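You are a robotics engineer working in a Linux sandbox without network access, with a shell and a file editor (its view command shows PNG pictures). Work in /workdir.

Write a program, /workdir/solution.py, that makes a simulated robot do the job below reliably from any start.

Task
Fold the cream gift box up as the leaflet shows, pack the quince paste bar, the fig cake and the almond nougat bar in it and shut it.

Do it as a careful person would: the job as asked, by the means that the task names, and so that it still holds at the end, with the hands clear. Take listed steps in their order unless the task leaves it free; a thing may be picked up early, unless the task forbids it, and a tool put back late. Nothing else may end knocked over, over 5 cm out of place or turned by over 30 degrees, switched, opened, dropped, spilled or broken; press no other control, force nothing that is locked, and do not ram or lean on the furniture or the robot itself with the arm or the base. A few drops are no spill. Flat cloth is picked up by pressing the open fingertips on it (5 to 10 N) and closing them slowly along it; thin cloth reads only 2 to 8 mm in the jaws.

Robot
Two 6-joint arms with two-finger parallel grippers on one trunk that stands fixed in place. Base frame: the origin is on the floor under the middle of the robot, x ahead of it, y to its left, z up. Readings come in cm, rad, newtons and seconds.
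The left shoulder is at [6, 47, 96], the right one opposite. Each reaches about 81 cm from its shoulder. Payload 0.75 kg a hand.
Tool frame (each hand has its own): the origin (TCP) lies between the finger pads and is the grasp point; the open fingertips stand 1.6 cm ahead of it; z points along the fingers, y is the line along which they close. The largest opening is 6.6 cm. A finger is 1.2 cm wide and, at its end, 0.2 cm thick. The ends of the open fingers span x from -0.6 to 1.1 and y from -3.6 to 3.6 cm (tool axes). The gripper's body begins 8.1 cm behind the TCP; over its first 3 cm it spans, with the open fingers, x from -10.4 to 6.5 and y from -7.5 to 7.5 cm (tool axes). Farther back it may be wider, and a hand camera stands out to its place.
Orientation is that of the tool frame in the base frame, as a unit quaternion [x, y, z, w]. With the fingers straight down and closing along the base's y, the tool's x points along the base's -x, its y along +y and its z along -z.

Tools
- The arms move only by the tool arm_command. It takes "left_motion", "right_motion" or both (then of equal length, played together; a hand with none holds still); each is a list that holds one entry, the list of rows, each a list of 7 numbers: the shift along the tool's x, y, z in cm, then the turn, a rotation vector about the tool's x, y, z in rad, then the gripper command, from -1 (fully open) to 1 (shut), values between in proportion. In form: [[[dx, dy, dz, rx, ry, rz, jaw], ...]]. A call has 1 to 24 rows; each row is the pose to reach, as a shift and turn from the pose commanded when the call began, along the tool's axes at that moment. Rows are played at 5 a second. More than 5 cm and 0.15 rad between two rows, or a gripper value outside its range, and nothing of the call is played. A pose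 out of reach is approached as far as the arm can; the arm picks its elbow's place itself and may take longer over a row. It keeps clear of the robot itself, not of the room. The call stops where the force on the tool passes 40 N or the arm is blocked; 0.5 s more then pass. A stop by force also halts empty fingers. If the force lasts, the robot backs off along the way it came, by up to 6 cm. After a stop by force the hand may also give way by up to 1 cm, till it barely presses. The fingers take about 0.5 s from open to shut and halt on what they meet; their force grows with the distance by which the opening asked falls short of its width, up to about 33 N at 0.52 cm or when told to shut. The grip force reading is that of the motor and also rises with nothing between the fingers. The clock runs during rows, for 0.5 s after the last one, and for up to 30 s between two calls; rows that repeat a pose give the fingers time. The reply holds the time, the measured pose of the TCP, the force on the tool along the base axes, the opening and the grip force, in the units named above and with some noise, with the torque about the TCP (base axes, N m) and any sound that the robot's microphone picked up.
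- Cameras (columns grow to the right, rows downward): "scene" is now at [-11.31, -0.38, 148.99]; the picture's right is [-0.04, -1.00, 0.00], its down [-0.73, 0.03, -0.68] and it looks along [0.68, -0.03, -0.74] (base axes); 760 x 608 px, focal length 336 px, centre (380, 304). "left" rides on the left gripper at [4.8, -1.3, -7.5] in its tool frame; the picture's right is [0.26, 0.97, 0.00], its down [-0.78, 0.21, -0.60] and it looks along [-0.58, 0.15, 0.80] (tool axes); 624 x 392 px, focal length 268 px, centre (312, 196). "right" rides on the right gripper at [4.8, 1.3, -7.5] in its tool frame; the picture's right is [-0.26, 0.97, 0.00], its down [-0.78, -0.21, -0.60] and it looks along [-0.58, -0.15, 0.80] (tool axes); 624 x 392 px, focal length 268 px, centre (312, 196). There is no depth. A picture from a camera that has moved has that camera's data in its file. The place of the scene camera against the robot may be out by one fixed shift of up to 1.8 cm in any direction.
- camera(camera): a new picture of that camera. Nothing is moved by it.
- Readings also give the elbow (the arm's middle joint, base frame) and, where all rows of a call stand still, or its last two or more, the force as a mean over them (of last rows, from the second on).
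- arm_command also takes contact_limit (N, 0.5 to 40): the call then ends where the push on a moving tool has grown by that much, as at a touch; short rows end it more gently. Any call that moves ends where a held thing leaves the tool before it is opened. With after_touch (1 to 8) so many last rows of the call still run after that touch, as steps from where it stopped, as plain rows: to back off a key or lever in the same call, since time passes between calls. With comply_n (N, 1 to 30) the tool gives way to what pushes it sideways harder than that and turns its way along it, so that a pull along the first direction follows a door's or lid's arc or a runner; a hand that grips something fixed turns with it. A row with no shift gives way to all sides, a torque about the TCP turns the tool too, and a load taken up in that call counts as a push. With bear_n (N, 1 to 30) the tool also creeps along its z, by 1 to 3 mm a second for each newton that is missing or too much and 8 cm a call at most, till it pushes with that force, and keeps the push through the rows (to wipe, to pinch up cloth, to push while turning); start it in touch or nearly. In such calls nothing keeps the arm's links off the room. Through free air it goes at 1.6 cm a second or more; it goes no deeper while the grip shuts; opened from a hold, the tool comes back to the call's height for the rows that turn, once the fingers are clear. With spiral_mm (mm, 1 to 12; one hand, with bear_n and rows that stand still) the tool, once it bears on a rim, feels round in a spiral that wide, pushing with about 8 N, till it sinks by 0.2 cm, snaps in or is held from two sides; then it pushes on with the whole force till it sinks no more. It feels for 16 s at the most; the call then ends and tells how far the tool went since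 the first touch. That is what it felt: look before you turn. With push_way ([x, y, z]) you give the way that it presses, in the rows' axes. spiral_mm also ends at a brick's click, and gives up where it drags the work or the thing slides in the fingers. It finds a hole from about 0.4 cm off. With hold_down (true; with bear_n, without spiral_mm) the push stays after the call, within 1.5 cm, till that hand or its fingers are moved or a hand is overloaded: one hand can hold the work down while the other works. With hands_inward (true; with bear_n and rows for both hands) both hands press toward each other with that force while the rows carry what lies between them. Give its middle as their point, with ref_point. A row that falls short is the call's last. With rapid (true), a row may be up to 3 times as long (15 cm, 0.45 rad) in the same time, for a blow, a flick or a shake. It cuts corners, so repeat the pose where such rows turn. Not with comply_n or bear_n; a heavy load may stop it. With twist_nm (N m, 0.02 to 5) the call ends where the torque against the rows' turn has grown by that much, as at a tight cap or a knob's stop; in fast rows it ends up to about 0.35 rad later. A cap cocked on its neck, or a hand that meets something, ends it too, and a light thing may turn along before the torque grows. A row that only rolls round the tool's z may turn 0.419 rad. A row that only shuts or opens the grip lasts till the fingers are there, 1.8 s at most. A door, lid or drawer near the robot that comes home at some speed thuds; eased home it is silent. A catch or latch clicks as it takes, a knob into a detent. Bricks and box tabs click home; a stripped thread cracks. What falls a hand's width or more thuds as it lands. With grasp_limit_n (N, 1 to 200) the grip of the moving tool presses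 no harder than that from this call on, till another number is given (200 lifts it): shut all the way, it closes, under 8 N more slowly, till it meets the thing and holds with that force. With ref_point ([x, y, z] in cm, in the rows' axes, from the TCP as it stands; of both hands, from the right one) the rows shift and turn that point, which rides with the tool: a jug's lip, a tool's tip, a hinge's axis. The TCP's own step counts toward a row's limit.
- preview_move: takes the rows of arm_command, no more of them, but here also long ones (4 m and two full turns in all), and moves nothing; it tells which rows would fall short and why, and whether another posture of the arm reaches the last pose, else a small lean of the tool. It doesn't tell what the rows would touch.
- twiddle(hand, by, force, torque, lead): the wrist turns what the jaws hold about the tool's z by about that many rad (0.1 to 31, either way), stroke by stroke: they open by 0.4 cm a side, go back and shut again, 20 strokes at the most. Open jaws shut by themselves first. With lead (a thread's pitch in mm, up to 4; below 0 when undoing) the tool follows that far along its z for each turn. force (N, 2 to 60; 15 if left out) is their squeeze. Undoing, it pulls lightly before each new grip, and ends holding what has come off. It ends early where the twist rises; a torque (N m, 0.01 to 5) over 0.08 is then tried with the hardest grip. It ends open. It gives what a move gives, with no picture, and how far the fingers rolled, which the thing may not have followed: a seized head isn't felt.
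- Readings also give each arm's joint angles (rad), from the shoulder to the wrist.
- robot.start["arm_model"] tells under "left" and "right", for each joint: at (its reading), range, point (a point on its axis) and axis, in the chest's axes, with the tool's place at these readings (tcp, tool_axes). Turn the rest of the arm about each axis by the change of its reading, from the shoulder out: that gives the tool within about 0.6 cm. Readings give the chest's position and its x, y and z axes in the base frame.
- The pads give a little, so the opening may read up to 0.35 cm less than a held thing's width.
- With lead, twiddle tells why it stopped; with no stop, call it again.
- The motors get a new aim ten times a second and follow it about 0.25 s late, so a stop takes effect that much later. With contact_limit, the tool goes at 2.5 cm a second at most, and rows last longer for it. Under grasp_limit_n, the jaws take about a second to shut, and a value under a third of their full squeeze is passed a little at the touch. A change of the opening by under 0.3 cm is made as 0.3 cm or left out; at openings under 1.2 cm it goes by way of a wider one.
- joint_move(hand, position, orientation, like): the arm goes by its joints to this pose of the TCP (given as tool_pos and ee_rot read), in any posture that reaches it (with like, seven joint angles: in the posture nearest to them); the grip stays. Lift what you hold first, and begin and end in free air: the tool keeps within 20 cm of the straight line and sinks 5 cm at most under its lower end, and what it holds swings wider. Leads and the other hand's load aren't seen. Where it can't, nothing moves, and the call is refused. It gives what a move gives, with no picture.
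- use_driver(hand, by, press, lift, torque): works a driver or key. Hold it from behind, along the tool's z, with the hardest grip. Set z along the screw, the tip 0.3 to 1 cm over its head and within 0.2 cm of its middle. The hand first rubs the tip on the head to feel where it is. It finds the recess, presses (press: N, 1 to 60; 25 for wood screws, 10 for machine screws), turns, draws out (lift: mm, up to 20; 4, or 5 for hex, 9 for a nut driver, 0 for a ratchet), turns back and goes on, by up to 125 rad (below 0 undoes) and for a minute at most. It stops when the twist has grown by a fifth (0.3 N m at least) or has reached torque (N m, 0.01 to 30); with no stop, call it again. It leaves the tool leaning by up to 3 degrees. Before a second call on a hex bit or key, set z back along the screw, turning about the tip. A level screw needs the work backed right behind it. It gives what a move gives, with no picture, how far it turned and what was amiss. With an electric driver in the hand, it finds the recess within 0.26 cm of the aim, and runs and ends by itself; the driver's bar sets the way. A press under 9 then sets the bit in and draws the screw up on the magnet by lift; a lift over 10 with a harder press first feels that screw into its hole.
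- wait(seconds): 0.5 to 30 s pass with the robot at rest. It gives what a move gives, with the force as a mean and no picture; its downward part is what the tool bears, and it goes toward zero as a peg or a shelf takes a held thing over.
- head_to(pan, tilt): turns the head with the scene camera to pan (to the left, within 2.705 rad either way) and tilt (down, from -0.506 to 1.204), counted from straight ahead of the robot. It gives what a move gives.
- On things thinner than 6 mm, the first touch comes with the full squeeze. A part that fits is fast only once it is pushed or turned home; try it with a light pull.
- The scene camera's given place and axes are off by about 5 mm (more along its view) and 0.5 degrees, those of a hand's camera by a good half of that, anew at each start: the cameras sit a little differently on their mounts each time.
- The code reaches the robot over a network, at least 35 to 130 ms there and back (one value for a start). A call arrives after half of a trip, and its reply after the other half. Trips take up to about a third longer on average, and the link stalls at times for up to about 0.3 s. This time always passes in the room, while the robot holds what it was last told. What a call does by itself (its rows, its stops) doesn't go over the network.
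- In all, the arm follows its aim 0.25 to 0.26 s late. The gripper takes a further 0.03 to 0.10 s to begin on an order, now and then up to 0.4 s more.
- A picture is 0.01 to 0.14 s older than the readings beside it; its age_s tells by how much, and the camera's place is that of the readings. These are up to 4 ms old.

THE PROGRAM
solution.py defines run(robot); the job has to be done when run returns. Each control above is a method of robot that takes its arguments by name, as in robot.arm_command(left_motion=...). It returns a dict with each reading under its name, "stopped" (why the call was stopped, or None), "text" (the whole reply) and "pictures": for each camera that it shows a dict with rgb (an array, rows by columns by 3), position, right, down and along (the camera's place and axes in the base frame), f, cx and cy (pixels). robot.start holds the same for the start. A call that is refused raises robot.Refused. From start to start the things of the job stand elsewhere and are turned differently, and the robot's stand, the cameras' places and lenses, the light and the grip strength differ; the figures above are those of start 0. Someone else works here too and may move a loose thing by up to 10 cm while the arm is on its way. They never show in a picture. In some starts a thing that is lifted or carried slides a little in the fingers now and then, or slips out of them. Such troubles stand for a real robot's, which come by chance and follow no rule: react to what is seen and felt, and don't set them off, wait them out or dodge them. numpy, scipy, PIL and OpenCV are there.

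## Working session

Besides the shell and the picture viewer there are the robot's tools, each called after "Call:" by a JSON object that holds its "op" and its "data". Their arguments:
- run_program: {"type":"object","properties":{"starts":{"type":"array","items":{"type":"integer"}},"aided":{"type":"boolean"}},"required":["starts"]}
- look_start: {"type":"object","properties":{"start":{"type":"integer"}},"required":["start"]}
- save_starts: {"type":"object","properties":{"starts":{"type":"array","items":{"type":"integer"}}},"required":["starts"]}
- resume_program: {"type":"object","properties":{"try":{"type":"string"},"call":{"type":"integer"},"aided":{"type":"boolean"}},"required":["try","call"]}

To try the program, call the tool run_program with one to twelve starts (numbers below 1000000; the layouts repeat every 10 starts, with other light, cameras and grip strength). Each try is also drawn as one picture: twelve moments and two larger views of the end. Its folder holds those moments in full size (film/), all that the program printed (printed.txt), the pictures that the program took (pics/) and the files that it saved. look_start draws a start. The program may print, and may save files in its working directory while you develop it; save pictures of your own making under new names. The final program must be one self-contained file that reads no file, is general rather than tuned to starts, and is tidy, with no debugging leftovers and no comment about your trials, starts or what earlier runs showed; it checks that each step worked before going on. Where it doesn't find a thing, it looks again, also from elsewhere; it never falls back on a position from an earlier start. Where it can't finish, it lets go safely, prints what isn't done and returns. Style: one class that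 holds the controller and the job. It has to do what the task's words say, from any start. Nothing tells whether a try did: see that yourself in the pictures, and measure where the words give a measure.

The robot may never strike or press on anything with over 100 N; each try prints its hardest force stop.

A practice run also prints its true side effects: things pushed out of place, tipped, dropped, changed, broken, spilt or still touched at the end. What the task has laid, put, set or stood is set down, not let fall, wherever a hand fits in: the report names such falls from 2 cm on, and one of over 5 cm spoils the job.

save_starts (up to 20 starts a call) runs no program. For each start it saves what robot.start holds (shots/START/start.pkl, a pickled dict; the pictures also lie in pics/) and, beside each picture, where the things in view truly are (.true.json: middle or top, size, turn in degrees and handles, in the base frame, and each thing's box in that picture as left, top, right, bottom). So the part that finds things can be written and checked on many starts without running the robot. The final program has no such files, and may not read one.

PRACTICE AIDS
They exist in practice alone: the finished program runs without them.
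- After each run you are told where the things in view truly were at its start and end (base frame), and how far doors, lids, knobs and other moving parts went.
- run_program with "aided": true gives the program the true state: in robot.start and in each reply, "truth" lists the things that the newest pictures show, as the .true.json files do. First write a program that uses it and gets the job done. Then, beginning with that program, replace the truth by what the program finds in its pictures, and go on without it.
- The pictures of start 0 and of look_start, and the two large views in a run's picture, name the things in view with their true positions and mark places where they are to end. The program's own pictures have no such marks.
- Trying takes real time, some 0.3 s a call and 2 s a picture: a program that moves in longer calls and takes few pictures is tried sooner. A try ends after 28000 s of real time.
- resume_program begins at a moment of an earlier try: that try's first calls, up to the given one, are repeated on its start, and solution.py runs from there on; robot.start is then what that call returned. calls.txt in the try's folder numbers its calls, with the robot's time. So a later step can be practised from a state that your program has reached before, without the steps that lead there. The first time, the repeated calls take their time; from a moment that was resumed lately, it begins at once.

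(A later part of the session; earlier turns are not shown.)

View /workdir/v/a.png

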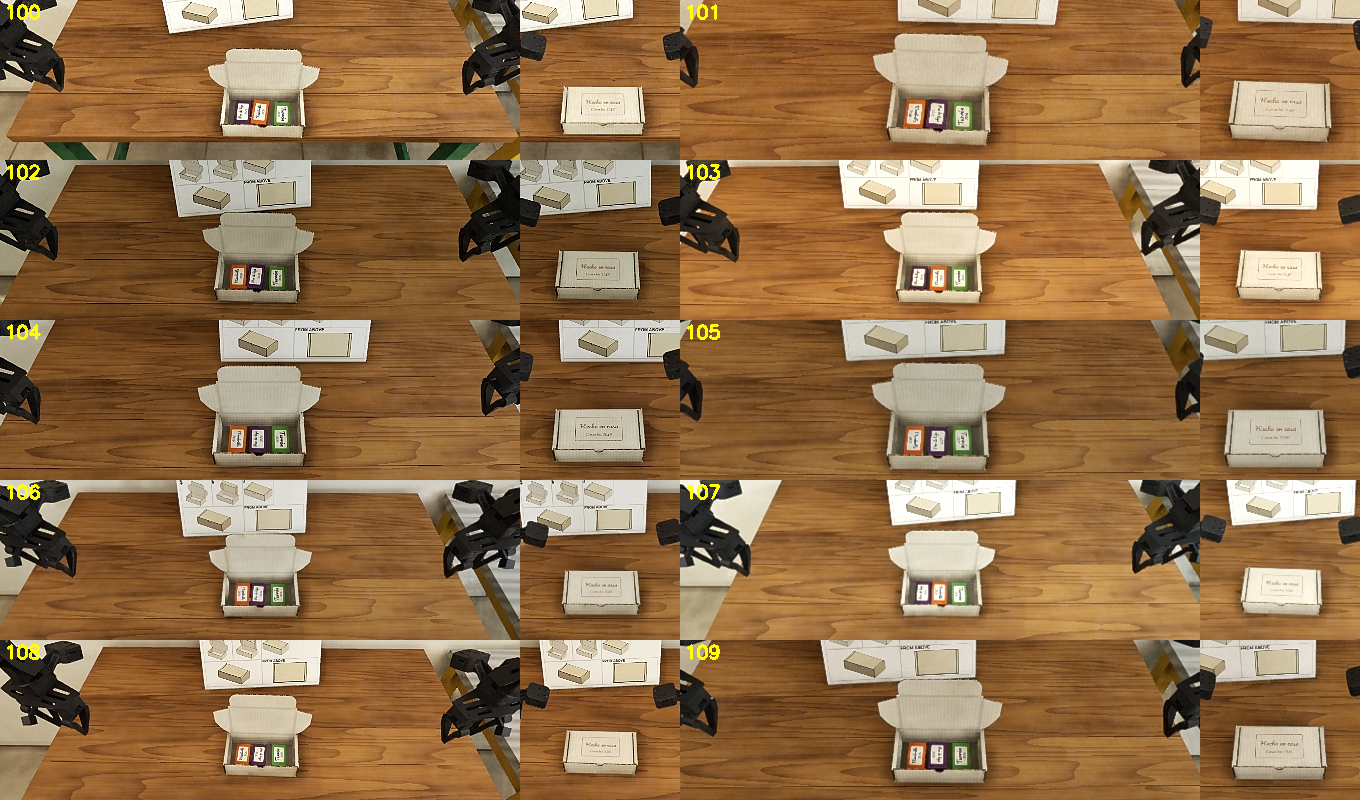

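```bash
cd /workdir && cat src/b_core.py
```

```text
def to_table(view, pose, height, key, cell=0.5):
    """A layer of the view as a map of the plane at this height: rows along x, columns along y."""
    x, y = np.meshgrid(np.arange(*MAP_X, cell), np.arange(*MAP_Y, cell), indexing="ij")
    return sample(view[key], project(view, pose, np.stack([x, y, np.full_like(x, height)], -1)))


MAP_X, MAP_Y = (-10.0, 95.0), (-70.0, 70.0)
PRESS_POINTS = [np.array([side * u, v, CARD]) for side in (-1, 1) for u, v in (
    (19, 0), (13, 0), (12.7, -8.3), (12.7, 8.3), (11.3, 18), (6, 24.5), (7, -8.4), (7, 13), (7, 0))]
BLANK_MIDDLE = np.array([0.0, 6.0, 0.0])
HOLD_FORCE = 17.0
AJAR = 1.5  # jaws that hold a wing to the lid without pressing it flat, which would set it too far in
FOLD_RANGES = {"front": (0.0, 79), "back": (0.0, 91), "ear": (-36.0, 91)}  # where a crease may rest with the sides open
SLOTS = (-5.4, 0.0, 5.4)  # u of the packets in the box
ASIDE = np.array([22.0, -3.0, 15.0])  # where a hand is clear of the box, in the box frame


class BoxPacker:
    """Drives both arms and does the job. A step that goes wrong raises a RuntimeError and is tried again."""

    def __init__(self, robot):
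        self.robot = robot
        self.reading = robot.start
        self.offset = {hand: np.zeros(6) for hand in HANDS}  # true joint angles less the readings
        self.mount_error = {camera: np.zeros(6) for camera in (*HANDS, "scene")}
        self.white = {}
        self.goal, self.aim, self.way, self.push, self.jaw = {}, {}, {}, {}, {}
        for hand in HANDS:
            self.resync(hand)
            self.jaw[hand] = self.width(hand)
        self.sightings, self.fingertips, self.stations = [], [], []
        self.origin, self.yaw, self.folds = np.zeros(3), 0.0, {}
        self.table = None  # its outline
        self.near, self.far = None, None  # the x of the table's edge, and where the things at its back begin
        self.clicks, self.latched, self.ready = 0, set(), False
        self.tuck_rest, self.wing_set = 0.0, False  # where the tuck flap rests, and whether the right wing is square

    # ------------------------------------------------------------------------------------ motion

    def joints(self, hand):
        return np.array(self.reading[f"{hand}_joint angles"])[[0, 1, 3, 4, 5, 6]]

    def width(self, hand):
        return self.reading[f"{hand}_gripper_width"]

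    def where(self, hand):
        return forward(hand, self.joints(hand) + self.offset[hand])

    def sent(self, hand):
        """The point that the fingertips were last sent to."""
        return forward(hand, self.goal[hand])[0]

    def lag(self, hand):
        """How far the fingertips are from there."""
        return np.linalg.norm(self.where(hand)[0] - self.sent(hand))

    def resync(self, hand):
        """Takes the arm's measured posture as its commanded one, as the robot does after a stop."""
        self.goal[hand] = self.joints(hand) + self.offset[hand]
        self.aim[hand] = self.joints(hand) - JOINT_SAG
        self.way[hand], self.push[hand] = np.zeros(6), np.zeros(3)

    def rows(self, hand, waypoints, step):
        """Straight lines through the waypoints (tip, axes, jaw, push), cut into rows; None keeps a value."""
        last = [*forward(hand, self.goal[hand]), self.jaw[hand], self.push[hand]]
        rows = []
        for waypoint in waypoints:
            tip, axes, jaw, push = [old if new is None else np.asarray(new, float)
                                    for old, new in itertools.zip_longest(last, waypoint)]
            turn = to_rotvec(last[1].T @ axes)
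            count = int(np.ceil(max(1, np.linalg.norm(tip - last[0]) / step - 1e-6, np.linalg.norm(turn) / 0.11,
                                    np.linalg.norm(push - last[3]) / 5)))
            for part in np.arange(1, count + 1) / count:
                q = inverse(hand, last[0] + part * (tip - last[0]), last[1] @ from_rotvec(part * turn))
                rows.append((q, last[2] + part * (jaw - last[2]), last[3] + part * (push - last[3])))
            last = [tip, axes, jaw, push]
        return rows

    def joint_rows(self, hand, tip, axes, jaw):
        """Rows for a straight flight in which the wrist's joints turn evenly, so that it cannot flip."""
        start, end = self.goal[hand], inverse(hand, tip, axes)
        first = last = forward(hand, start)
        rows, q = [], start
        for part in np.linspace(0, 1, 300)[1:-1]:
            q = q + (end - start) / 299
            q[:3] += np.linalg.solve(levers(hand, q)[:3].T, first[0] + part * (tip - first[0]) - forward(hand, q)[0])
            pose = forward(hand, q)
            if np.linalg.norm(pose[0] - last[0]) > 3.0 or np.linalg.norm(to_rotvec(last[1].T @ pose[1])) > 0.1:
                rows.append((q, jaw, np.zeros(3)))
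                last = pose
        return rows + [(end, jaw, np.zeros(3))]

    def play(self, paths, hold=0, settle=False, **options):
        """Plays rows on one arm or both, leading each joint by its friction; False after a stop."""
        length = max(map(len, paths.values())) + hold
        for first in range(0, length, 24):
            motions = {}
            for hand, path in paths.items():
                start, motion = forward(hand, self.aim[hand]), []
                for k in range(first, min(first + 24, length)):
                    q, jaw, push = path[min(k, len(path) - 1)]
                    self.way[hand] = np.clip(self.way[hand] + (q - self.goal[hand]) / 0.002, -1, 1)
                    self.aim[hand] = within_row(hand, self.aim[hand], q - self.offset[hand] - JOINT_SAG + JOINT_LAG * self.way[hand]
                                                + levers(hand, q) @ push / 100 / JOINT_STIFFNESS)
                    self.goal[hand], self.jaw[hand], self.push[hand] = q, float(jaw), push
                    motion.append(command_row(start, forward(hand, self.aim[hand]), jaw))
                motions[f"{hand}_motion"] = [motion]
            try:
                self.reading = self.robot.arm_command(**motions, **options)
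            except self.robot.Refused as refusal:
                raise RuntimeError(f"a move was refused: {refusal}") from refusal
            self.clicks += self.reading["text"].partition("heard:")[2].count("click")
            if self.reading["stopped"] or "out of reach" in self.reading["text"]:
                holding = {hand: [(self.goal[hand], self.jaw[hand], self.push[hand])] * 2
                           for hand in HANDS if hand not in paths and self.push[hand].any() and self.reading["stopped"]}
                for hand in HANDS if self.reading["stopped"] else paths:
                    self.resync(hand)
                if holding:
                    self.play(holding)
                return False
        if settle:
            for hand in paths:
                error = self.joints(hand) + self.offset[hand] - self.goal[hand]
                self.aim[hand] = self.aim[hand] + 0.7 * error * (abs(self.way[hand]) > 0.99)
        return True

    def can_follow(self, hand, postures):
        """Asks the robot whether the arm can pass through these joint angles without meeting the robot itself."""
        postures = [*np.linspace(self.goal[hand], postures[0], 7)[1:-1], *postures]
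        motion = [command_row(forward(hand, self.aim[hand]), forward(hand, q - self.offset[hand] - JOINT_SAG), OPEN)
                  for q in postures]
        try:
            return "fall short" not in self.robot.preview_move(**{f"{hand}_motion": [motion]})["text"]
        except self.robot.Refused:
            return False

    def move(self, hand, *waypoints, step=3.0, **options):
        return self.play({hand: self.rows(hand, waypoints, step)}, **options)

    def touch(self, hand, *waypoints, **options):
        """A move that has to reach its end."""
        if not self.move(hand, *waypoints, **options):
            raise RuntimeError(f"the {hand} hand was stopped")

    def move_both(self, waypoints, step=3.0, **options):
        """Moves the hands together, so that they pass each of their waypoints at the same time."""
        return self.play({hand: self.rows(hand, points, step) for hand, points in waypoints.items()}, **options)

    def fly(self, targets):
        """Takes hands through free air to (tip, axes, jaw)."""
        paths = {}
        for hand, target in targets.items():
            try:
                paths[hand] = self.rows(hand, [target], 3.5)
                if abs(np.diff([self.goal[hand]] + [row[0] for row in paths[hand]], axis=0)).max() > 0.3:
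                    raise RuntimeError("the wrist would flip")
            except RuntimeError:
                paths[hand] = self.joint_rows(hand, *target[:3])
        if not self.play(paths, hold=1, settle=True):
            raise RuntimeError("an arm was stopped on its way")

    def at(self, point):
        return self.origin + rz(self.yaw) @ point

    def in_box(self, hand):
        """Where the hand's fingertips are, in the box frame."""
        return rz(-self.yaw) @ (self.where(hand)[0] - self.origin)

    def pose(self, hand, point, axes, jaw=0.0, finger=(0, 0, 0), push=(0, 0, 0)):
        """A waypoint from values in the box frame, given as for the right hand and mirrored for the left.

        The point is midway between the fingertips, or on the one that lies more in the direction finger.
        """
        flip = rz(self.yaw) @ np.diag([HANDS[hand], 1.0, 1.0])
        tip = point - axes[:, 1] * np.sign(axes[:, 1] @ finger) * jaw / 2
        return self.origin + flip @ tip, flip @ axes @ np.diag([1.0, HANDS[hand], 1.0]), jaw, flip @ push

    def room_pose(self, hand, point, azimuth, elevation, roll=0.0):
        """The same from values in the base frame, with the height counted from the table."""
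        flip = MIRROR if hand == "left" else np.eye(3)
        return flip @ point + self.origin[2] * UP, flip @ lean(azimuth, elevation, roll) @ flip

    def park(self):
        self.fly({hand: (*self.room_pose(hand, (27, -41, 99 - self.origin[2]), -160, 85), OPEN) for hand in HANDS})

    # ------------------------------------------------------------------------------------ seeing

    def take(self, camera):
        """A new picture, white-balanced and split into the layers that the searches use."""
        picture = self.robot.camera(camera=camera)["pictures"][camera]
        rgb = gaussian_filter(picture["rgb"].astype(np.float32), (0.7, 0.7, 0))
        bright = (rgb[..., 0] > 150) & (rgb[..., 2] > 0.64 * rgb[..., 0])
        if camera not in self.white and bright.sum() > 3000:
            self.white[camera] = np.median(rgb[bright], 0)
        red, green, blue = np.moveaxis(rgb * 205 / self.white.get(camera, np.array([210, 200, 180])), -1, 0)
        axes = Rotation.from_matrix(np.column_stack([picture[key] for key in ("right", "down", "along")])).as_matrix()
        view = {"camera": camera, "f": picture["f"], "centre": np.array([picture["cx"], picture["cy"]]) - 0.5,
                "mount": (np.array(picture["position"]), axes), "q": None,
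                "red": red, "green": green, "blue": blue,
                "card": np.float32((blue > 0.66 * red) & (red > 78) & (green > 0.8 * red)),
                "wood": np.float32((blue < 0.6 * red) & (red > 40) & (green < 0.88 * red))}
        if camera in HANDS:
            view["q"] = self.joints(camera)
            tip, tool = forward(camera, view["q"])
            view["mount"] = (tool.T @ (view["mount"][0] - tip) + TIP, tool.T @ axes)
        return view

    @staticmethod
    def mounted(view, error):
        return view["mount"][0] + error[:3], view["mount"][1] @ from_rotvec(error[3:])

    def camera_pose(self, view, offset=None, mount_error=None):
        """Where the camera truly was, in the base frame."""
        camera = view["camera"]
        position, axes = self.mounted(view, (mount_error or self.mount_error)[camera])
        if camera not in HANDS:
            return position, axes
        tip, tool = forward(camera, view["q"] + (offset or self.offset)[camera])
        return tip + tool @ (position - TIP), tool @ axes

    @staticmethod
    def in_box_frame(pose, origin, yaw):
        return rz(-yaw) @ (pose[0] - origin), rz(-yaw) @ pose[1]

    def search_blank(self, view):
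        """Looks for the flat blank's shape all over the table, and for the table's height by its size."""
        pose, best = self.camera_pose(view), (0.0, None, None)
        heights = [self.origin[2]] if self.stations else np.arange(66.0, 84.0, 2.0)
        shapes = {}
        for yaw in range(-180, 180, 4):
            shape = np.zeros((65, 65), np.uint8)
            for panel in PANELS.values():
                cv2.fillConvexPoly(shape, np.int32(((panel[3] @ rz(yaw).T)[:, 1::-1] + 32) * 16), 1, shift=4)
            ring = cv2.dilate(shape, np.ones((7, 7), np.uint8)) - shape
            shapes[yaw] = np.float32(shape / shape.sum() - ring / ring.sum())
        for height in heights:
            signs = np.float32(to_table(view, pose, height, "card", 1.0) - to_table(view, pose, height, "wood", 1.0))
            for yaw, shape in shapes.items():
                _, score, _, (column, row) = cv2.minMaxLoc(cv2.matchTemplate(signs, shape, cv2.TM_CCORR))
                if score > best[0]:
                    best = (score, np.array([MAP_X[0] + row + 32, MAP_Y[0] + column + 32, height]), yaw)
        if best[0] < 0.85:
            return False
        _, self.origin, self.yaw = best
        return self.track([view], reaches=(6, 4, 3, 2), slack=2.0) > 60

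    def track(self, views, free=(), reaches=(12, 8, 5, 3, 2), slack=1.0):
        """Refines the box's place and the folds named in free; returns how many edge points agree."""
        cameras = [self.camera_pose(view) for view in views]

        def unpack(x):
            return (self.origin + [x[0], x[1], 0], self.yaw + x[2],
                    {**self.folds, **{name: self.folds.get(name, 0.0) + d for name, d in zip(free, x[3:])}})

        def state(x):
            origin, yaw, folds = unpack(x)
            return [self.in_box_frame(camera, origin, yaw) for camera in cameras], folds

        x, _, fitting = align(views, state, np.r_[slack, slack, 3 * slack, [6.0] * len(free)], reaches)
        self.origin, self.yaw, self.folds = unpack(x)
        return fitting

    def sight(self, view):
        """Notes where the camera stood against the flat blank, and where it saw the fingertips."""
        position, axes = self.in_box_frame(self.camera_pose(view), self.origin, self.yaw)
        own = view["camera"] in HANDS

        def state(x):
            return [(position + x[:3], from_rotvec(x[3:]) @ axes)], {}

        spread = [1.0] * 3 + [0.06] * 3 if own else [3.0] * 3 + [0.04] * 3
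        x, covariance, fitting = align([view], state, np.array(spread),
                                       (35, 25, 15, 8, 5, 3, 2) if own else (6, 4, 3, 2))
        note = {key: view[key] for key in ("camera", "q", "mount", "f", "centre")}
        if fitting > 45:
            noise = np.diag(np.square([0.05] * 3 + [0.002] * 3)) if own else 0.0
            self.sightings.append({**note, "pose": state(x)[0][0], "station": len(self.stations) - 1,
                                   "weight": np.linalg.inv(np.linalg.cholesky(covariance + noise))})
        if own and self.width(view["camera"]) > OPEN - 0.1:
            for outline in FINGER_OUTLINES * [1, HANDS[view["camera"]], 1]:
                pixels = project(view, view["mount"], outline)
                self.fingertips.append({**note, "point": outline[1:3].mean(0), "pixel": find_finger(view, pixels)
                                        + project(view, view["mount"], outline[1:3].mean(0))})

    def calibrate(self):
        """Fits joint offsets, camera mounts, table height and the blank's places to all the sightings."""
        spread = np.r_[[0.04] * 12, ([0.25] * 3 + [0.005] * 3) * 2, [1.2] * 3 + [0.009] * 3]

        def unpack(x):
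            return (dict(zip(HANDS, x[:12].reshape(2, 6))), dict(zip(self.mount_error, x[12:30].reshape(3, 6))),
                    x[30], x[31:].reshape(-1, 3))

        def errors(x):
            offset, mount_error, height, stations = unpack(x)
            rows = [x[:30] / spread]
            for note in self.sightings:
                bx, by, yaw = stations[note["station"]]
                position, axes = self.in_box_frame(self.camera_pose(note, offset, mount_error), [bx, by, height], yaw)
                rows.append(note["weight"] @ np.r_[position - note["pose"][0], to_rotvec(axes @ note["pose"][1].T)])
            for note in self.fingertips:
                mount = self.mounted(note, mount_error[note["camera"]])
                rows.append((project(note, mount, note["point"]) - note["pixel"]) / 1.5)
            return np.concatenate(rows)

        start = np.r_[np.ravel(list(self.offset.values())), np.ravel(list(self.mount_error.values())),
                      self.origin[2], np.ravel(self.stations)]
        fit = least_squares(errors, start, loss="soft_l1", f_scale=2.0, x_scale="jac", max_nfev=30)
        offset, self.mount_error, height, stations = unpack(fit.x)
        for hand in HANDS:
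            self.goal[hand] = self.goal[hand] + offset[hand] - self.offset[hand]
        self.offset, self.stations = offset, list(stations)
        self.origin, self.yaw = np.array([*stations[-1][:2], height]), stations[-1][2]
        return fit

    def find_blank(self):
        """Finds the flat blank in the scene camera, moving the arms out of the way if need be."""
        for attempt in range(3):
            view = self.take("scene")
            if self.search_blank(view):
                return view
            self.fly({hand: (*self.room_pose(hand, (26, -44, 99 + 3 * attempt - self.origin[2]), -170, 85), OPEN) for hand in HANDS})
        raise RuntimeError("the flat box is not to be seen")

    def survey(self, poses):
        """Takes pictures of the blank from these poses of both hands and calibrates the robot with them."""
        for _ in range(3):
            view = self.find_blank()
            origin, yaw, count = self.origin, self.yaw, len(self.sightings)
            self.stations.append(np.array([*origin[:2], yaw]))
            self.sight(view)
            for pose in poses:
                self.fly({hand: (*self.room_pose(hand, *pose), OPEN) for hand in HANDS})
                for hand in HANDS:
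                    self.sight(self.take(hand))
            self.park()
            self.find_blank()
            if np.linalg.norm(self.origin - origin) < 0.3 and abs(wrap(self.yaw - yaw)) < 1.0:
                return self.calibrate()
            del self.sightings[count:], self.stations[-1]
        raise RuntimeError("the box does not lie still")

    def map_table(self, view):
        """Notes the part of the table that is seen to be there, and where the things at its back begin."""
        pose = self.camera_pose(view)
        wood = np.uint8((to_table(view, pose, self.origin[2], "wood", 1.0) > 0.5) & (abs(np.arange(*MAP_Y)) < 48))
        _, labels, stats, _ = cv2.connectedComponentsWithStats(cv2.morphologyEx(wood, cv2.MORPH_OPEN, np.ones((3, 3))))
        areas = stats[1:, cv2.CC_STAT_AREA]
        rows, columns = np.nonzero(np.isin(labels, 1 + np.flatnonzero(areas > 0.25 * areas.max())))
        self.table = cv2.convexHull(np.float32(np.c_[rows + MAP_X[0], columns + MAP_Y[0]]))
        self.near = self.table[..., 0].min()
        blank = silhouette(view, self.in_box_frame(pose, self.origin, self.yaw), self.folds)
        view["other"] = view["card"] * (1 - cv2.dilate(blank, np.ones((7, 7), np.uint8)))
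        x = np.arange(*MAP_X, 0.5)
        middle = abs(np.arange(*MAP_Y, 0.5)) < 25
        blocked = (to_table(view, pose, self.origin[2], "other")[:, middle] > 0.5).sum(1) > 16
        self.far = x[np.argmax((blocked & (x > 50)) | (x > 80))]

    # ------------------------------------------------------------------------- moving the blank

    def work_place(self):
        """Origin and yaw for the box, lid away from the robot; the flat blank lies a little askew, to leave room for the hand."""
        x = max(37.0, self.near + 8.5)
        if self.folds.get("back", 0) > 30:
            return np.array([x + 0.5, 0.0, self.origin[2]]), -90.0
        if self.folds.get("front", 0) > 22:
            return np.array([min(self.far - 28.0, x - 0.5), -1.0, self.origin[2]]), -90.0
        return np.array([min(self.far - 28.8, x - 0.5), 2.0, self.origin[2]]), -76.0

    def blank_path(self, middle, turn, count):
        """The blank's origin and yaw while its middle goes straight to this place and it turns so far."""
        start = self.at(BLANK_MIDDLE)
        return [(start + part * (middle - start) - rz(self.yaw + part * turn) @ BLANK_MIDDLE, self.yaw + part * turn)
                for part in np.linspace(0, 1, count)]

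    def plan_drag(self, middle, turn):
        """The two points, as far apart as can be, by which the hands can take the blank along that path."""
        path = self.blank_path(middle, turn, 5)
        farthest = [(origin + RIM[::4, 0] @ rz(yaw).T)[:, 0].max() for origin, yaw in path]
        if max(farthest) > max(self.far - 1.0, farthest[0] + 0.1):
            return None
        tracks = {hand: [] for hand in HANDS}
        for hand, point in itertools.product(HANDS, PRESS_POINTS):
            track = np.array([origin + rz(yaw) @ point for origin, yaw in path])
            if (all(tip[0] > 28 and cv2.pointPolygonTest(self.table, tuple(map(float, tip[:2])), True) > 1 for tip in track)
                    and easy_postures(hand, [(tip, self.drag_axes(hand)) for tip in track], 7.5) is not None):
                tracks[hand].append((point, track))
        pairs = [(np.linalg.norm(a - b), {"left": a, "right": b})
                 for (a, left), (b, right) in itertools.product(tracks["left"], tracks["right"])
                 if (left - right)[:, 1].min() > 9]
        apart, points = max(pairs, key=lambda pair: pair[0], default=(0, None))
        return points if apart > 22 or abs(turn) < 15 else None

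    def drag_axes(self, hand):
        return self.room_pose(hand, (0, 0, 0), -112, 58)[1]

    def drag(self, points, middle, turn):
        """Presses two fingertips on the blank and slides it over the table, slowly so that they do not slip on it."""
        path = self.blank_path(middle, turn, 9)
        tracks = {hand: np.array([origin + rz(yaw) @ point for origin, yaw in path]) + 0.3 * UP
                  for hand, point in points.items()}
        self.fly({hand: (track[0] + 7 * UP, self.drag_axes(hand), 0.0) for hand, track in tracks.items()})
        self.move_both({hand: [(track[0] + 1.5 * UP,)] for hand, track in tracks.items()}, step=1.5, settle=True)
        self.move_both({hand: [(track[0],), (None, None, None, -10 * UP)] for hand, track in tracks.items()}, step=0.5)
        pace = max(np.linalg.norm(np.diff(track, axis=0), axis=1).max() for track in tracks.values())
        paths = {}
        for hand, track in tracks.items():
            fine = np.array([np.interp(np.linspace(0, 8, int(20 * pace) + 4), range(9), c) for c in track.T]).T
            paths[hand] = [(b, None, None, 5 * (b - a) / (np.linalg.norm(b - a) + 0.05) - 10 * UP)
                           for a, b in zip(fine, fine[1:])]
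        self.play({hand: [(inverse(hand, tip, self.drag_axes(hand)), 0.0, push) for tip, _, _, push in path]
                   for hand, path in paths.items()}, hold=1)
        self.move_both({hand: [(None, None, None, np.zeros(3)), (self.sent(hand) + 7 * UP,)] for hand in HANDS}, step=2.0)
        self.origin, self.yaw = path[-1]

    def place_blank(self):
        """Slides and turns the flat blank to where both arms can work on it, with its lid away from the robot."""
        for _ in range(12):
            self.map_table(self.find_blank())
            origin, yaw = self.work_place()
            goal, needed = origin + rz(yaw) @ BLANK_MIDDLE, wrap(yaw - self.yaw)
            pivot = np.array([min(self.far - 26.5, 43.0), 0.0, self.origin[2]])
            if abs(needed) < 4 and np.linalg.norm(self.origin - origin) < 1.5:
                return
            for limit in (60, 48, 36, 24, 12, 0):
                turn = np.clip(needed, -limit, limit)
                middle = goal if turn == needed else pivot
                points = self.plan_drag(middle, turn)
                if points:
                    self.drag(points, middle, turn)
                    self.park()
                    break
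        raise RuntimeError("the flat box could not be brought into place")

    def prepare(self):
        self.robot.head_to(pan=0.0, tilt=0.95)
        self.park()
        self.survey([((36, -14, 20), -130, 85, 0), ((42, -15, 16), -100, 62, 35), ((33, -13, 17), -130, 60, 80)])
        self.map_table(self.find_blank())
        self.mark("surveyed")
        self.clear_room(list(WRAPPERS))
        self.mark("cleared")
        self.place_blank()
        self.survey([((38, -17, 9), -90, 35, 90), ((48, -14, 11), -90, 45, 90), ((36, -11, 11), -110, 65, 0),
                     ((38, -12, 13), -150, 55, 60)])
        self.ready = True
```

```bash
cd /workdir && cat src/c_fold.py
```

```text
    # ----------------------------------------------------------------------------------- folding

    def box_camera(self, view):
        return self.in_box_frame(self.camera_pose(view), self.origin, self.yaw)

    def in_place(self):
        """Whether the scene camera shows the box, and not the bare table, where the box is thought to be."""
        view = self.take("scene")
        inside = cv2.erode(silhouette(view, self.box_camera(view), self.folds), np.ones((5, 5), np.uint8))
        bare, card = ((view[key] * inside).sum() for key in ("wood", "card"))
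        self.bare = bare / (bare + card + 1)
        return bare < 0.12 * (bare + card) + 40

    def confirm(self):
        if not self.in_place():
            raise RuntimeError("the box has moved")

    def locate(self, view, lids=()):
        """Finds the box in the scene camera after it may have been pushed some way, or its lid have sprung to one of these folds."""
        camera, margin, best = self.camera_pose(view), 60, None
        signs = np.pad(np.float32(self.evidence(view)[0]), margin)
        for folds, turn in itertools.product([self.folds] + [{**self.folds, "lid": lid} for lid in lids], range(-45, 46, 3)):
            mask = silhouette(view, self.in_box_frame(camera, self.origin, self.yaw + turn), folds)
            grown = cv2.dilate(mask, np.ones((7, 7), np.uint8))
            x, y, w, h = cv2.boundingRect(grown)
            shape = (2 * np.float32(mask) - grown)[y:y + h, x:x + w]
            scores = cv2.matchTemplate(signs[y:y + h + 2 * margin, x:x + w + 2 * margin], shape, cv2.TM_CCORR)
            _, score, _, corner = cv2.minMaxLoc(scores)
            if best is None or score > best[0]:
                best = (score, np.array(corner) - margin, self.yaw + turn, folds)
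        _, shift, self.yaw, self.folds = best
        self.origin = on_plane(view, camera, project(view, camera, self.origin) + shift, self.origin[2])
        self.track([view], reaches=(5, 4, 3, 2))

    def evidence(self, view):
        """For each pixel, how much it speaks for the box being there, and the picture's slopes off the table's edges.

        The room's floor is as pale as the card, so only what lies well within the table counts for the box.
        """
        pixels = np.dstack(np.mgrid[:view["card"].shape[0], :view["card"].shape[1]][::-1])
        points = on_plane(view, self.camera_pose(view), pixels, self.origin[2])[..., :2]
        corners = self.table[:, 0]
        inside = np.inf
        for a, b in zip(corners, np.roll(corners, -1, 0)):
            inward = unit((b - a)[::-1] * [-1, 1])
            inside = np.minimum(inside, (points - a) @ inward * np.sign((corners.mean(0) - a) @ inward))
        margin, weight = (4.0, 0.25) if view["camera"] in HANDS else (1.5, 1.0)
        sign = view["card"] * (inside > margin) * (points[..., 0] < self.far - 1) - view["wood"]
        slopes = [gaussian_filter(np.log(view["blue"] + 20), 1.0, order=order) * (abs(inside) > 2) for order in ((0, 1), (1, 0))]
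        return weight * sign, slopes

    def measure(self, views, names, loose=()):
        """Finds in these views where the box is and how far the named creases, and the loose ones, are folded."""
        def support(trial):
            folds = {**self.folds, **trial}
            return sum((silhouette(view, pose, folds) * sign).sum() + 6 * edge_support(view, slopes, pose, folds, trial)
                       for view, pose, (sign, slopes) in zip(views, poses, signs)) - 0.5 * sum(
                           abs(fold - expected.get(name, 0)) for name, fold in trial.items())

        signs, expected = [self.evidence(view) for view in views], dict(self.folds)
        free = [name for name in loose if name in self.folds and name not in names] + list(names)
        for groups, step in (([[name] for name in free if name not in names] + [names], 6), ([[name] for name in free], 3)):
            self.locate(views[0], (5.0, 20.0, 40.0) if "lid" in names else ())
            poses = [self.box_camera(view) for view in views]
            for group in groups:
                trials = itertools.product(*(np.arange(*FOLD_RANGES.get(name.split()[-1], (0.0, 103)), step) for name in group))
                self.folds.update(max((dict(zip(group, trial)) for trial in trials), key=support))
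        self.track(views, free, reaches=(5, 3, 2))
        return min(self.folds[name] for name in names)

    def inspect(self, *names):
        """Takes the hands aside and measures the box with all three cameras; returns the least fold of these creases."""
        try:
            self.arrive({hand: self.pose(hand, ASIDE, lean(0, 85), OPEN) for hand in HANDS})
        except RuntimeError:
            self.park()
        views = [self.take(camera) for camera in ("scene", *HANDS)]
        self.keep(views, names)
        return self.measure(views, names, ("lid",) if self.latched else ("front", "back", "lid"))

    def withdraw(self, hand, *steps):
        """Takes the hand away by these steps in the box frame, without turning it."""
        tip = self.sent(hand)
        ways = np.cumsum([(0, 0, 0), *steps], 0) * [HANDS[hand], 1, 1] @ rz(self.yaw).T
        self.move(hand, *[(tip + way, None, None, np.zeros(3)) for way in ways], step=2.5)

    def arrive(self, targets):
        """Takes hands to these waypoints; one that has to turn far does so out at the side of the box."""
        aside = {}
        for hand, (tip, axes, jaw, _) in targets.items():
            if abs(inverse(hand, tip, axes) - self.goal[hand])[3:].max() > 0.7:
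                aside[hand] = (self.pose(hand, ASIDE, np.eye(3))[0], axes, jaw)
        if aside:
            self.move_both({hand: [(target[0],)] for hand, target in aside.items()}, step=4.0)
            self.fly(aside)
        self.fly(targets)

    def hold_down(self, hand, u, v, axes, jaw=0.0, above=8.0):
        """Presses the fingertips on a flat part of the box."""
        def at(z, force=0.0):
            return self.pose(hand, np.array([u, v, CARD + 0.5 * abs(axes[2, 0]) + z]), axes, jaw, push=-force * UP)
        self.arrive({hand: at(above)})
        self.confirm()
        self.touch(hand, at(1.0), step=2.0, settle=True)
        self.touch(hand, at(0), at(0, HOLD_FORCE), step=0.5)

    def work(self, hand, waypoints, step, share=0.7):
        """Moves one hand while the other holds the box down and takes this share of the push."""
        holder, rows = OTHER[hand], self.rows(hand, waypoints, step)
        brace = [(self.goal[holder], self.jaw[holder], self.push[holder] * UP - share * push * [1, 1, 0])
                 for _, _, push in rows]
        if not self.play({hand: rows, holder: brace}):
            raise RuntimeError(f"the {hand} hand was stopped")

    def follow(self, hand, waypoints, gain=2.0):
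        """Like work, but halts at each waypoint and adds to the push what it takes to keep the soft arm on its way."""
        extra = np.zeros(3)
        for tip, axes, jaw, push in waypoints:
            self.work(hand, [(tip, axes, jaw, push + extra)], 0.7)
            extra = np.clip(extra + gain * (tip - self.where(hand)[0]), -6, 6)

    def prise(self, hand, edge, outward, axes, radius, angle, force):
        """Lifts a flap off the table by the friction of one fingertip, pressed hard against its edge."""
        way = rz(outward) @ [1, 0, 0]

        def at(out, up, push=(0, 0, 0)):
            point = np.array([*edge, 0.2 * np.hypot(*axes[:2, 2])]) + out * way + up * UP
            return self.pose(hand, point, axes, OPEN, way, push)

        def arc(a, push):
            return at(radius * (cosd(a) - 1), radius * sind(a), -push * (cosd(a) * way + sind(a) * UP))

        self.arrive({hand: at(0.9, 4)})
        self.track([self.take(hand)], reaches=(8, 5, 3, 2), slack=0.3)
        self.move(hand, at(0.85, 0.8), step=1.5, settle=True)
        self.work(hand, [at(0.8, 0), at(0.8, 0, -4 * UP), at(0, 0, -4 * UP)]
                  + [at(0, 0, -4 * UP - force * part * way) for part in (0.2, 0.4, 0.6, 0.8, 1)], 0.25)
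        self.work(hand, [at(0, 0, -2 * UP - force * way)] + [arc(a, force) for a in np.linspace(0, angle, 5)], 0.3)
        self.work(hand, [arc(angle, 0), at(1.5, radius * sind(angle))], 1.0)

    def raise_front(self):
        """Prises up the right front ear, slips a finger under it to the front wall and lifts that."""
        axes = lean(-20, 30, 90)

        def at(u, fold, radius=4.6, inward=0.0, force=0.0):
            point = [u, -HALF_DEPTH, 0.15] + rx(-fold) @ [0, -radius, -0.55 * sind(fold)]
            return self.pose("right", point, axes, OPEN, -UP, force * rx(-fold) @ UP - [inward, 0, 0])

        self.hold_down("left", -3.0, -4.9, lean(22, 50))
        self.prise("right", (15.5, -7.9), 0, lean(0, 78, 90), 5.5, 30, 14)
        self.note("prised", "right front ear", cams=["right"])
        self.arrive({"right": self.pose("right", np.array([17.0, -9.7, 3]), axes, OPEN, -UP)})
        self.move("right", at(16.5, 12, 4.2), settle=True)
        self.work("right", [at(16.2, 0, 4.2), at(10.5, 0), at(10.3, 0, inward=4)], 0.5)
        self.work("right", [at(10.0, 8, inward=7, force=8), at(9.2, 14, inward=7, force=9), at(8.5, 22, inward=6, force=9)], 0.3)
        self.note("under", "front", "right front ear", cams=["right"])
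        self.work("right", [at(8.2, fold, inward=2, force=9) for fold in range(30, 61, 10)], 0.8)
        self.note("60", "front", "right front ear", cams=["right"])
        self.work("right", [at(8.2, fold, inward=2, force=9) for fold in range(70, 91, 10)], 0.8)
        self.note("pushed", "front", "right front ear", cams=["right"])
        self.work("right", [at(8.2, 65), at(8.2, 35), at(8.2, 20), at(17, 20)], 2.0)
        self.folds.update({"front": 42.0, "right front ear": 12.0})
        self.withdraw("left", (2, 2, 9), (18, 0, 2))
        self.withdraw("right", (4, 0, 8))

    def on_front(self, hand, fold, jaw, radius=2.9, shift=(0, 0, 0), force=0.0, roll=0.0):
        """The waypoint with the jaws astride the front wall; roll tips the box about its side that is nearer to the hand."""
        pivot = np.array([10.3, 0, 0])
        point = np.add([5.8, -HALF_DEPTH, CARD / 2], shift) + rx(-fold) @ [0, -radius, 0]
        return self.pose(hand, pivot + ry(roll) @ (point - pivot), ry(roll) @ rx(90 - fold) @ ry(20) @ lean(-90, 90, -90),
                         jaw, push=-force * UP)

    def check_pinch(self, hand, layers=1):
        if self.width(hand) < (layers - 0.75) * CARD:
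            raise RuntimeError(f"the {hand} hand has missed the card")

    def pinch_front(self, hand, aside=0.0):
        """Takes the box by its front wall and sets it in its place, or so far to the left; returns the wall's fold."""
        fold = max(self.folds["front"], 78)
        shift = (0, -3.0 * sind(max(70 - self.folds["front"], 0)), 0)
        jaw, deep = (4.0, 2.8) if self.latched else (5.6, 2.0)
        self.arrive({hand: self.on_front(hand, fold, jaw, 9.0, shift)})
        self.confirm()
        self.touch(hand, self.on_front(hand, fold, jaw, deep, shift), step=1.5)
        self.move(hand, self.on_front(hand, fold, 0.0, deep + 0.4, shift), self.on_front(hand, fold, 0.0, 2.9, shift), hold=2)
        self.note("pinched %.2f" % self.width(hand), "front")
        self.check_pinch(hand)
        self.origin, self.yaw = self.work_place()
        self.origin[1] += aside
        self.touch(hand, self.on_front(hand, fold, 0.0), step=1.0)
        return fold

    def release_front(self, hand, fold):
        self.move(hand, self.on_front(hand, fold, 0.0), step=1.5)
        self.move(hand, *[self.on_front(hand, fold, 4.0, radius) for radius in (2.9, 2.9, 9.0)])

    def slide_box(self, hand, aside=0.0):
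        """Brings the box to its place, or so far to the left of it."""
        if self.latched:
            self.inspect("lid")
        self.release_front(hand, self.pinch_front(hand, aside))
        self.inspect("lid" if self.latched else "front")

    def fold_front(self):
        """Bends the front wall far over the floor, so that it springs back to nearly upright."""
        self.move("right", *[self.on_front("right", fold, 0.0, force=4)
                             for fold in np.linspace(self.pinch_front("right"), 140, 7)], hold=1)
        self.note("turned", "front")
        self.move("right", *[self.on_front("right", fold, 0.0) for fold in range(124, 73, -10)])
        self.release_front("right", 76)
        self.folds["front"] = 72.0
        self.note("rest", "front")

    def raise_back(self):
        """Lifts the box by its front wall to get the jaws round a wing of the lid, and swings the back wall up by that.

        The wing is bent straight again at the top, or the side wall would catch on it.
        """
        def on_wing(fold, jaw, force=0.0, back=0.0):
            normal, bend = rx(fold) @ UP, np.interp(fold, (15, 60), (35, 18)) - back
            point = rx(fold) @ ([9.2, 11.8, 0] + ry(-bend) @ [0.4, 0, 0]) + [0, HALF_DEPTH, 0]
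            axes = rx(min(fold, 85)) @ ry(-bend) @ lean(np.interp(fold, (15, 70), (0, 18)), 0, 90)
            return self.pose("left", point, axes, jaw, -normal, force * normal)

        def under(u, z):
            return self.pose("left", np.array([u, 17.5, z]), lean(0, 35, 90), 5.6, -UP)

        self.pinch_front("right")
        self.move("right", self.on_front("right", 78, 0.0, shift=9 * UP), step=2.0)
        self.arrive({"left": under(17.5, 3.5)})
        self.check_pinch("right")
        self.move("left", under(16.5, 0.5), under(9.8, 0.5), step=1.5)
        self.note("under", "front", "back", "left wing")
        self.move("right", self.on_front("right", 82, 0.0), step=1.5)
        self.move("left", under(9.8, 1.2), on_wing(8, 0.0), hold=2)
        self.note("pinched %.2f" % self.width("left"), "front", "back", "left wing")
        self.release_front("right", 84)
        self.check_pinch("left")
        self.folds["back"] = 8.0
        self.hold_down("right", 0, -0.5, lean(-10, 55))
        self.work("left", [on_wing(8, 1.5)] + [on_wing(fold, 2.0, force=3) for fold in range(20, 91, 10)], 1.5)
        self.note("pushed", "back", "lid", "left wing")
        self.work("left", [on_wing(85, 0.0)] * 3 + [on_wing(85, 0.0, back=back) for back in (15, 30, 44, 44, 30, 15)], 1.5)
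        self.note("straight", "back", "lid", "left wing")
        self.work("left", [on_wing(fold, 3.0, back=12) for fold in range(80, 39, -10)], 2.5)
        self.folds["back"] = 44.0
        self.note("rest", "back", "lid", "left wing")
        self.withdraw("left", (9, 0, 3))
        self.withdraw("right", (0, 0, 8))

    def fold_back(self):
        """Bends the back wall far over the floor by the lid and holds it until the crease has set, so that it springs back upright.

        The floor bends its ears backward meanwhile.
        """
        def on_lid(fold, u=8.0, force=0.0):
            normal = rx(fold) @ UP
            point = rx(fold) @ [u, 11.0, -np.interp(fold, (85, 150), (0, 0.6))] + [0, HALF_DEPTH, 0]
            slant, bend = np.interp(fold, (60, 100, 145), (16, 18, 38)), np.interp(fold, (60, 145), (10, 0))
            return self.pose("left", point, rx(min(fold, 85)) @ ry(-bend) @ lean(slant, 0, 90), OPEN, -normal, force * normal)

        start = np.clip(self.folds["back"] - 7, 32, 60)
        self.hold_down("right", 14.5, -1.5, lean(0, 45), 3.4)
        self.arrive({"left": on_lid(start, 18.0)})
        self.work("left", [on_lid(start)] + [on_lid(fold, force=3) for fold in np.linspace(start + 15, 156, 11)]
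                  + [on_lid(160, force=9)] * 3, 1.5)
        self.note("pushed", "back", "lid", "left wing", "front")
        self.reading = self.robot.wait(seconds=25)
        self.work("left", [on_lid(fold) for fold in range(150, 69, -10)] + [on_lid(70, 17.5)], 2.5)
        self.folds.update({"back": 85.0, "lid": 3.0, "left back ear": -32.0, "right back ear": -32.0})
        self.note("back done", "back", "lid", "left wing", "front")
        self.withdraw("right", (0, 0, 8))

    def fold_ears(self, hand):
        """Pushes the ears on one side far inward, while the other hand holds the box down by its flat side."""
        self.hold_down(OTHER[hand], 14.0, 0.0, lean(0, 45), OPEN)
        for wall, side, start, slants, roll, heights in (("back", 1, -55, (8, -10, -18), 5, (7.9, 7.1)),
                                                         ("front", -1, -25, (10, 10, 10), 35, (8.2, 7.8))):
            def at(angle, out=0.0):
                reach = np.interp(angle, (30, 90), (3.9, 3.6 + 0.3 * side)) + out
                turn, shift = panel_frames({**self.folds, f"right {wall} ear": angle})[f"right {wall} ear"]
                point = [9.98 + reach, side * (np.interp(angle, (40, 150), heights) + out / 4), -0.15]
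                return self.pose(hand, turn @ point + shift, lean(np.interp(angle, (-55, -10, 150), slants), 34, roll))
            self.arrive({hand: at(start, 4.1)})
            self.work(hand, [at(start, 0.7)] + [at(angle) for angle in range(start + 15, 156, 15)], 1.0)
            self.note("pushed %s" % (rz(-self.yaw) @ (self.where(hand)[0] - self.sent(hand))), wall, f"{hand} {wall} ear")
            if self.lag(hand) > 1.0:
                self.work(hand, [at(angle) for angle in (120, 95, 70, 50)], 2.0)
                self.follow(hand, [at(angle, -0.3) for angle in range(65, 156, 15)])
                self.note("again %s" % (rz(-self.yaw) @ (self.where(hand)[0] - self.sent(hand))), wall, f"{hand} {wall} ear")
            self.work(hand, [at(angle) for angle in (120, 95, 70)] + [at(50, 5.2)], 2.0)
            self.folds[f"{hand} {wall} ear"] = 75.0
        self.withdraw(OTHER[hand], (0, 0, 8))

    def on_side(self, hand, folds, elevation, jaw, finger, radius, force=0.0, drag=0.0):
        """The waypoint with one fingertip on the outside of a side's inner wall, at these folds of its three creases."""
        turn, shift = panel_frames(dict(zip(("right outer", "right top", "right inner"), folds)))["right inner"]
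        axes = rx(np.interp(elevation, (45, 62, 85), (0, 7, 21))) @ lean(0, elevation, 90)
        return self.pose(hand, turn @ [16.3 + radius, -1.4, -0.1] + shift, axes, jaw, finger * np.array([1, 0, -1]),
                         turn @ [drag, 0, force])

    def raise_side(self, hand):
        """Tips the box by its front wall to get a finger under a side, sets it down again and swings the side upright."""
        names = [f"{hand} {part}" for part in ("outer", "top", "inner", "front ear", "back ear")] + ["front", "back"]
        holder = OTHER[hand]

        def under(u, z=0.7):
            return self.pose(hand, np.array([u, -1.4, z]), lean(0, 28, 90), OPEN, -UP)

        def at(folds, radius=3.2, force=0.0):
            return self.on_side(hand, folds, 33, 2.6, 1, radius, force)

        fold = self.pinch_front(holder)
        self.move(holder, self.on_front(holder, fold, 0.0, shift=1.2 * UP, roll=5), step=1.0, settle=True)
        self.arrive({hand: under(27.0, 4.0)})
        self.check_pinch(holder)
        self.touch(hand, under(25.5), under(19.2), step=1.5)
        self.note("under", *names[:3], "front")
        self.move(holder, *[self.on_front(holder, fold + 3, 0.0, force=force) for force in (0, HOLD_FORCE)], step=0.8)
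        self.note("down", *names)
        self.work(hand, [at((outer, outer / 12, outer / 12), force=2) for outer in range(10, 91, 10)], 1.5)
        self.note("up", *names)
        self.work(hand, [at((outer, 0, 0)) for outer in (70, 50, 35)] + [at((33, 0, 0), 9.5)], 2.5)
        self.folds[f"{hand} outer"] = 43.0
        self.release_front(holder, fold)
        self.withdraw(hand, (0, 0, 6))

    def roll_side(self, hand):
        """Pushes a side upright with one finger, just above its top strip so that the strip bends first."""
        names = [f"{hand} {part}" for part in ("outer", "top", "inner")] + ["front", "back"]

        def at(folds, radius, force=0.0, drag=0.0):
            return self.on_side(hand, folds, 35, np.interp(folds[0], (17, 32), (1.0, 4.2)), -1, radius, force, drag)

        self.arrive({hand: at((9.5, 0, 0), 8.0)})
        if self.folds.get(f"{hand} inner", 0) > 30:
            self.work(hand, [at((14, 0, 0), 4.0), at((32, 0, 0), 4.0)] + [at((outer, 46, 25), 1.9) for outer in range(45, 91, 15)], 1.0)
            self.note(f"upright {self.tipbox(hand)}", *names)
        else:
            rising = [at((outer, 5, 5), 2.9 - outer / 53, 3) for outer in range(45, 91, 15)]
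            self.work(hand, [at((17, 0, 0), 2.0), at((32, 0, 0), 2.0)] + rising, 1.5)
            self.note(f"upright {self.tipbox(hand)}", *names)
            self.follow(hand, [at((90, top, 8 + top / 3), 1.2, 11, top / 6) for top in (8, 16, 26, 36, 46)], gain=4.0)
        self.work(hand, [(None, None, None, -10 * UP)], 0.3)
        self.note(f"level {self.tipbox(hand)} {np.linalg.norm(self.where(hand)[0] - self.sent(hand)):.2f}", *names)
        if HANDS[hand] * self.in_box(hand)[0] > 10.9:
            raise RuntimeError(f"the top of the {hand} side has not bent")
        self.folds.update({f"{hand} outer": 89.0, f"{hand} top": 46.0, f"{hand} inner": 25.0,
                           f"{hand} front ear": 89.0, f"{hand} back ear": 89.0})

    def lock_side(self, hand):
        """Rolls the inner wall down over the ears, squeezes it upright and slides its tabs into their slots."""
        names = [f"{hand} {part}" for part in ("outer", "top", "inner")] + ["front", "back"]

        def at(top, inner, elevation, jaw, radius, force=0.0, drag=0.0):
            return self.on_side(hand, (90, top, inner), elevation, jaw, -1, radius, force, drag)

        if not self.move(hand, at(66, 28, 31, 4.2, 1.0, 14, 4), at(98, 22, 29, 4.2, 1.0, 20, 16), step=0.3, hold=1):
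            self.move(hand, at(98, 22, 29, 4.2, 1.0, 14, 10), step=0.3)
        self.note(f"top {self.tipbox(hand)}", *names)
        self.move(hand, at(85, 30, 40, 4.5, 1.0, 10, 6), at(85, 35, 88, 4.5, 1.3, 8, 6), step=0.5)
        self.note(f"turned {self.tipbox(hand)}", *names)
        self.move(hand, at(98, 36, 90, 4.5, 1.6, 7, 6), at(98, 44, 93, 4.5, 2.8, 4, 4),
                  at(98, 53, 97, 4.2, 4.1, 2, 3), at(98, 58, 97, 3.8, 4.1, 2), step=0.3)
        self.note("astride", *names)
        self.move(hand, at(84, 80, 97, 2.8, 4.1, 0, -2), at(68, 103, 97, 2.0, 4.1, 0, -2), step=0.3)
        self.move(hand, (*at(64, 116, 97, 1.45, 4.1)[:2], 0.0, np.zeros(3)), hold=4)
        self.note("squeezed %.2f" % self.width(hand), *names)
        if not 2 * CARD < self.width(hand) < 5 * CARD:
            raise RuntimeError(f"the {hand} side has not rolled over its ears")
        tip, axes, _, _ = at(70, 110, 92, 1.0, 3.0)
        for grip in (8, 12, 16, 16):
            self.move(hand, (tip, axes, None, np.zeros(3)), hold=3, step=0.2, grasp_limit_n=3)
            self.move(hand, (tip,), hold=3, grasp_limit_n=grip)
            self.note("gripped %.2f %s" % (self.width(hand), self.tipbox(hand)), *names)
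            self.move(hand, (tip - 0.3 * UP, None, None, -1.7 * grip * UP), hold=2, step=0.2)
            self.note("slid %.2f %s" % (self.width(hand), self.tipbox(hand)), *names)
            if self.clicks >= 2:
                break
        self.move(hand, (tip, None, 3.0, np.zeros(3)), hold=2, grasp_limit_n=200)
        self.move(hand, (tip + 5 * UP, None, 4.0), (tip + 8 * UP, None, OPEN), step=2.0)
        self.note("released", *names)

    def press_side(self, hand):
        """Lays the fingers across the top of a rolled side and presses it home."""
        names = [f"{hand} {part}" for part in ("outer", "top", "inner")] + ["front", "back"]

        def at(above, force=0.0):
            return self.pose(hand, np.array([8.6, 0.0, 5.5 + above]), lean(0, 30), 4.0, push=-force * UP)

        self.fly({hand: at(5.0)})
        self.move(hand, at(1.2), step=1.5, settle=True)
        self.move(hand, at(0), at(0, 22), step=0.4, hold=2)
        self.note(f"pressed {self.tipbox(hand)}", *names)
        self.withdraw(hand, (0, 0, 5))
        self.note("off", *names)

    def close_side(self, hand):
        """Rolls a side over the ears and latches it, while the other hand holds the box down by its upright front wall."""
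        holder, self.clicks = OTHER[hand], 0
        if self.folds[f"{hand} outer"] < 20:
            self.raise_side(hand)
        self.pinch_front(holder)
        self.move(holder, *[self.on_front(holder, 91, 0.0, force=force) for force in (0, HOLD_FORCE)], step=0.5)
        self.folds["front"] = 90.0
        self.note("held", "front", "back")
        self.track([self.take("scene"), self.take(hand)], [f"{hand} outer"], reaches=(6, 4, 3, 2), slack=0.4)
        self.report("tracked", [f"{hand} outer"])
        self.roll_side(hand)
        self.lock_side(hand)
        if self.clicks >= 2:
            self.press_side(hand)
        self.release_front(holder, 89)

    def side_latched(self, hand):
        """Whether a side stays upright by itself; one that has not latched springs back, with its creases half bent."""
        outer, top, inner = parts = [f"{hand} {part}" for part in ("outer", "top", "inner")]
        if self.clicks >= 2:
            self.folds.update(zip(parts, (90.0, 92.0, 87.0)))
            if self.inspect(outer) > 80:
                self.latched.add(hand)
                self.folds.update(zip(parts, (90.0, 92.0, 87.0)), front=88.0, back=88.0)
                return True
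        self.folds.update(zip(parts, (50.0, 15.0, 50.0)))
        self.inspect(outer, inner)
        return False
```

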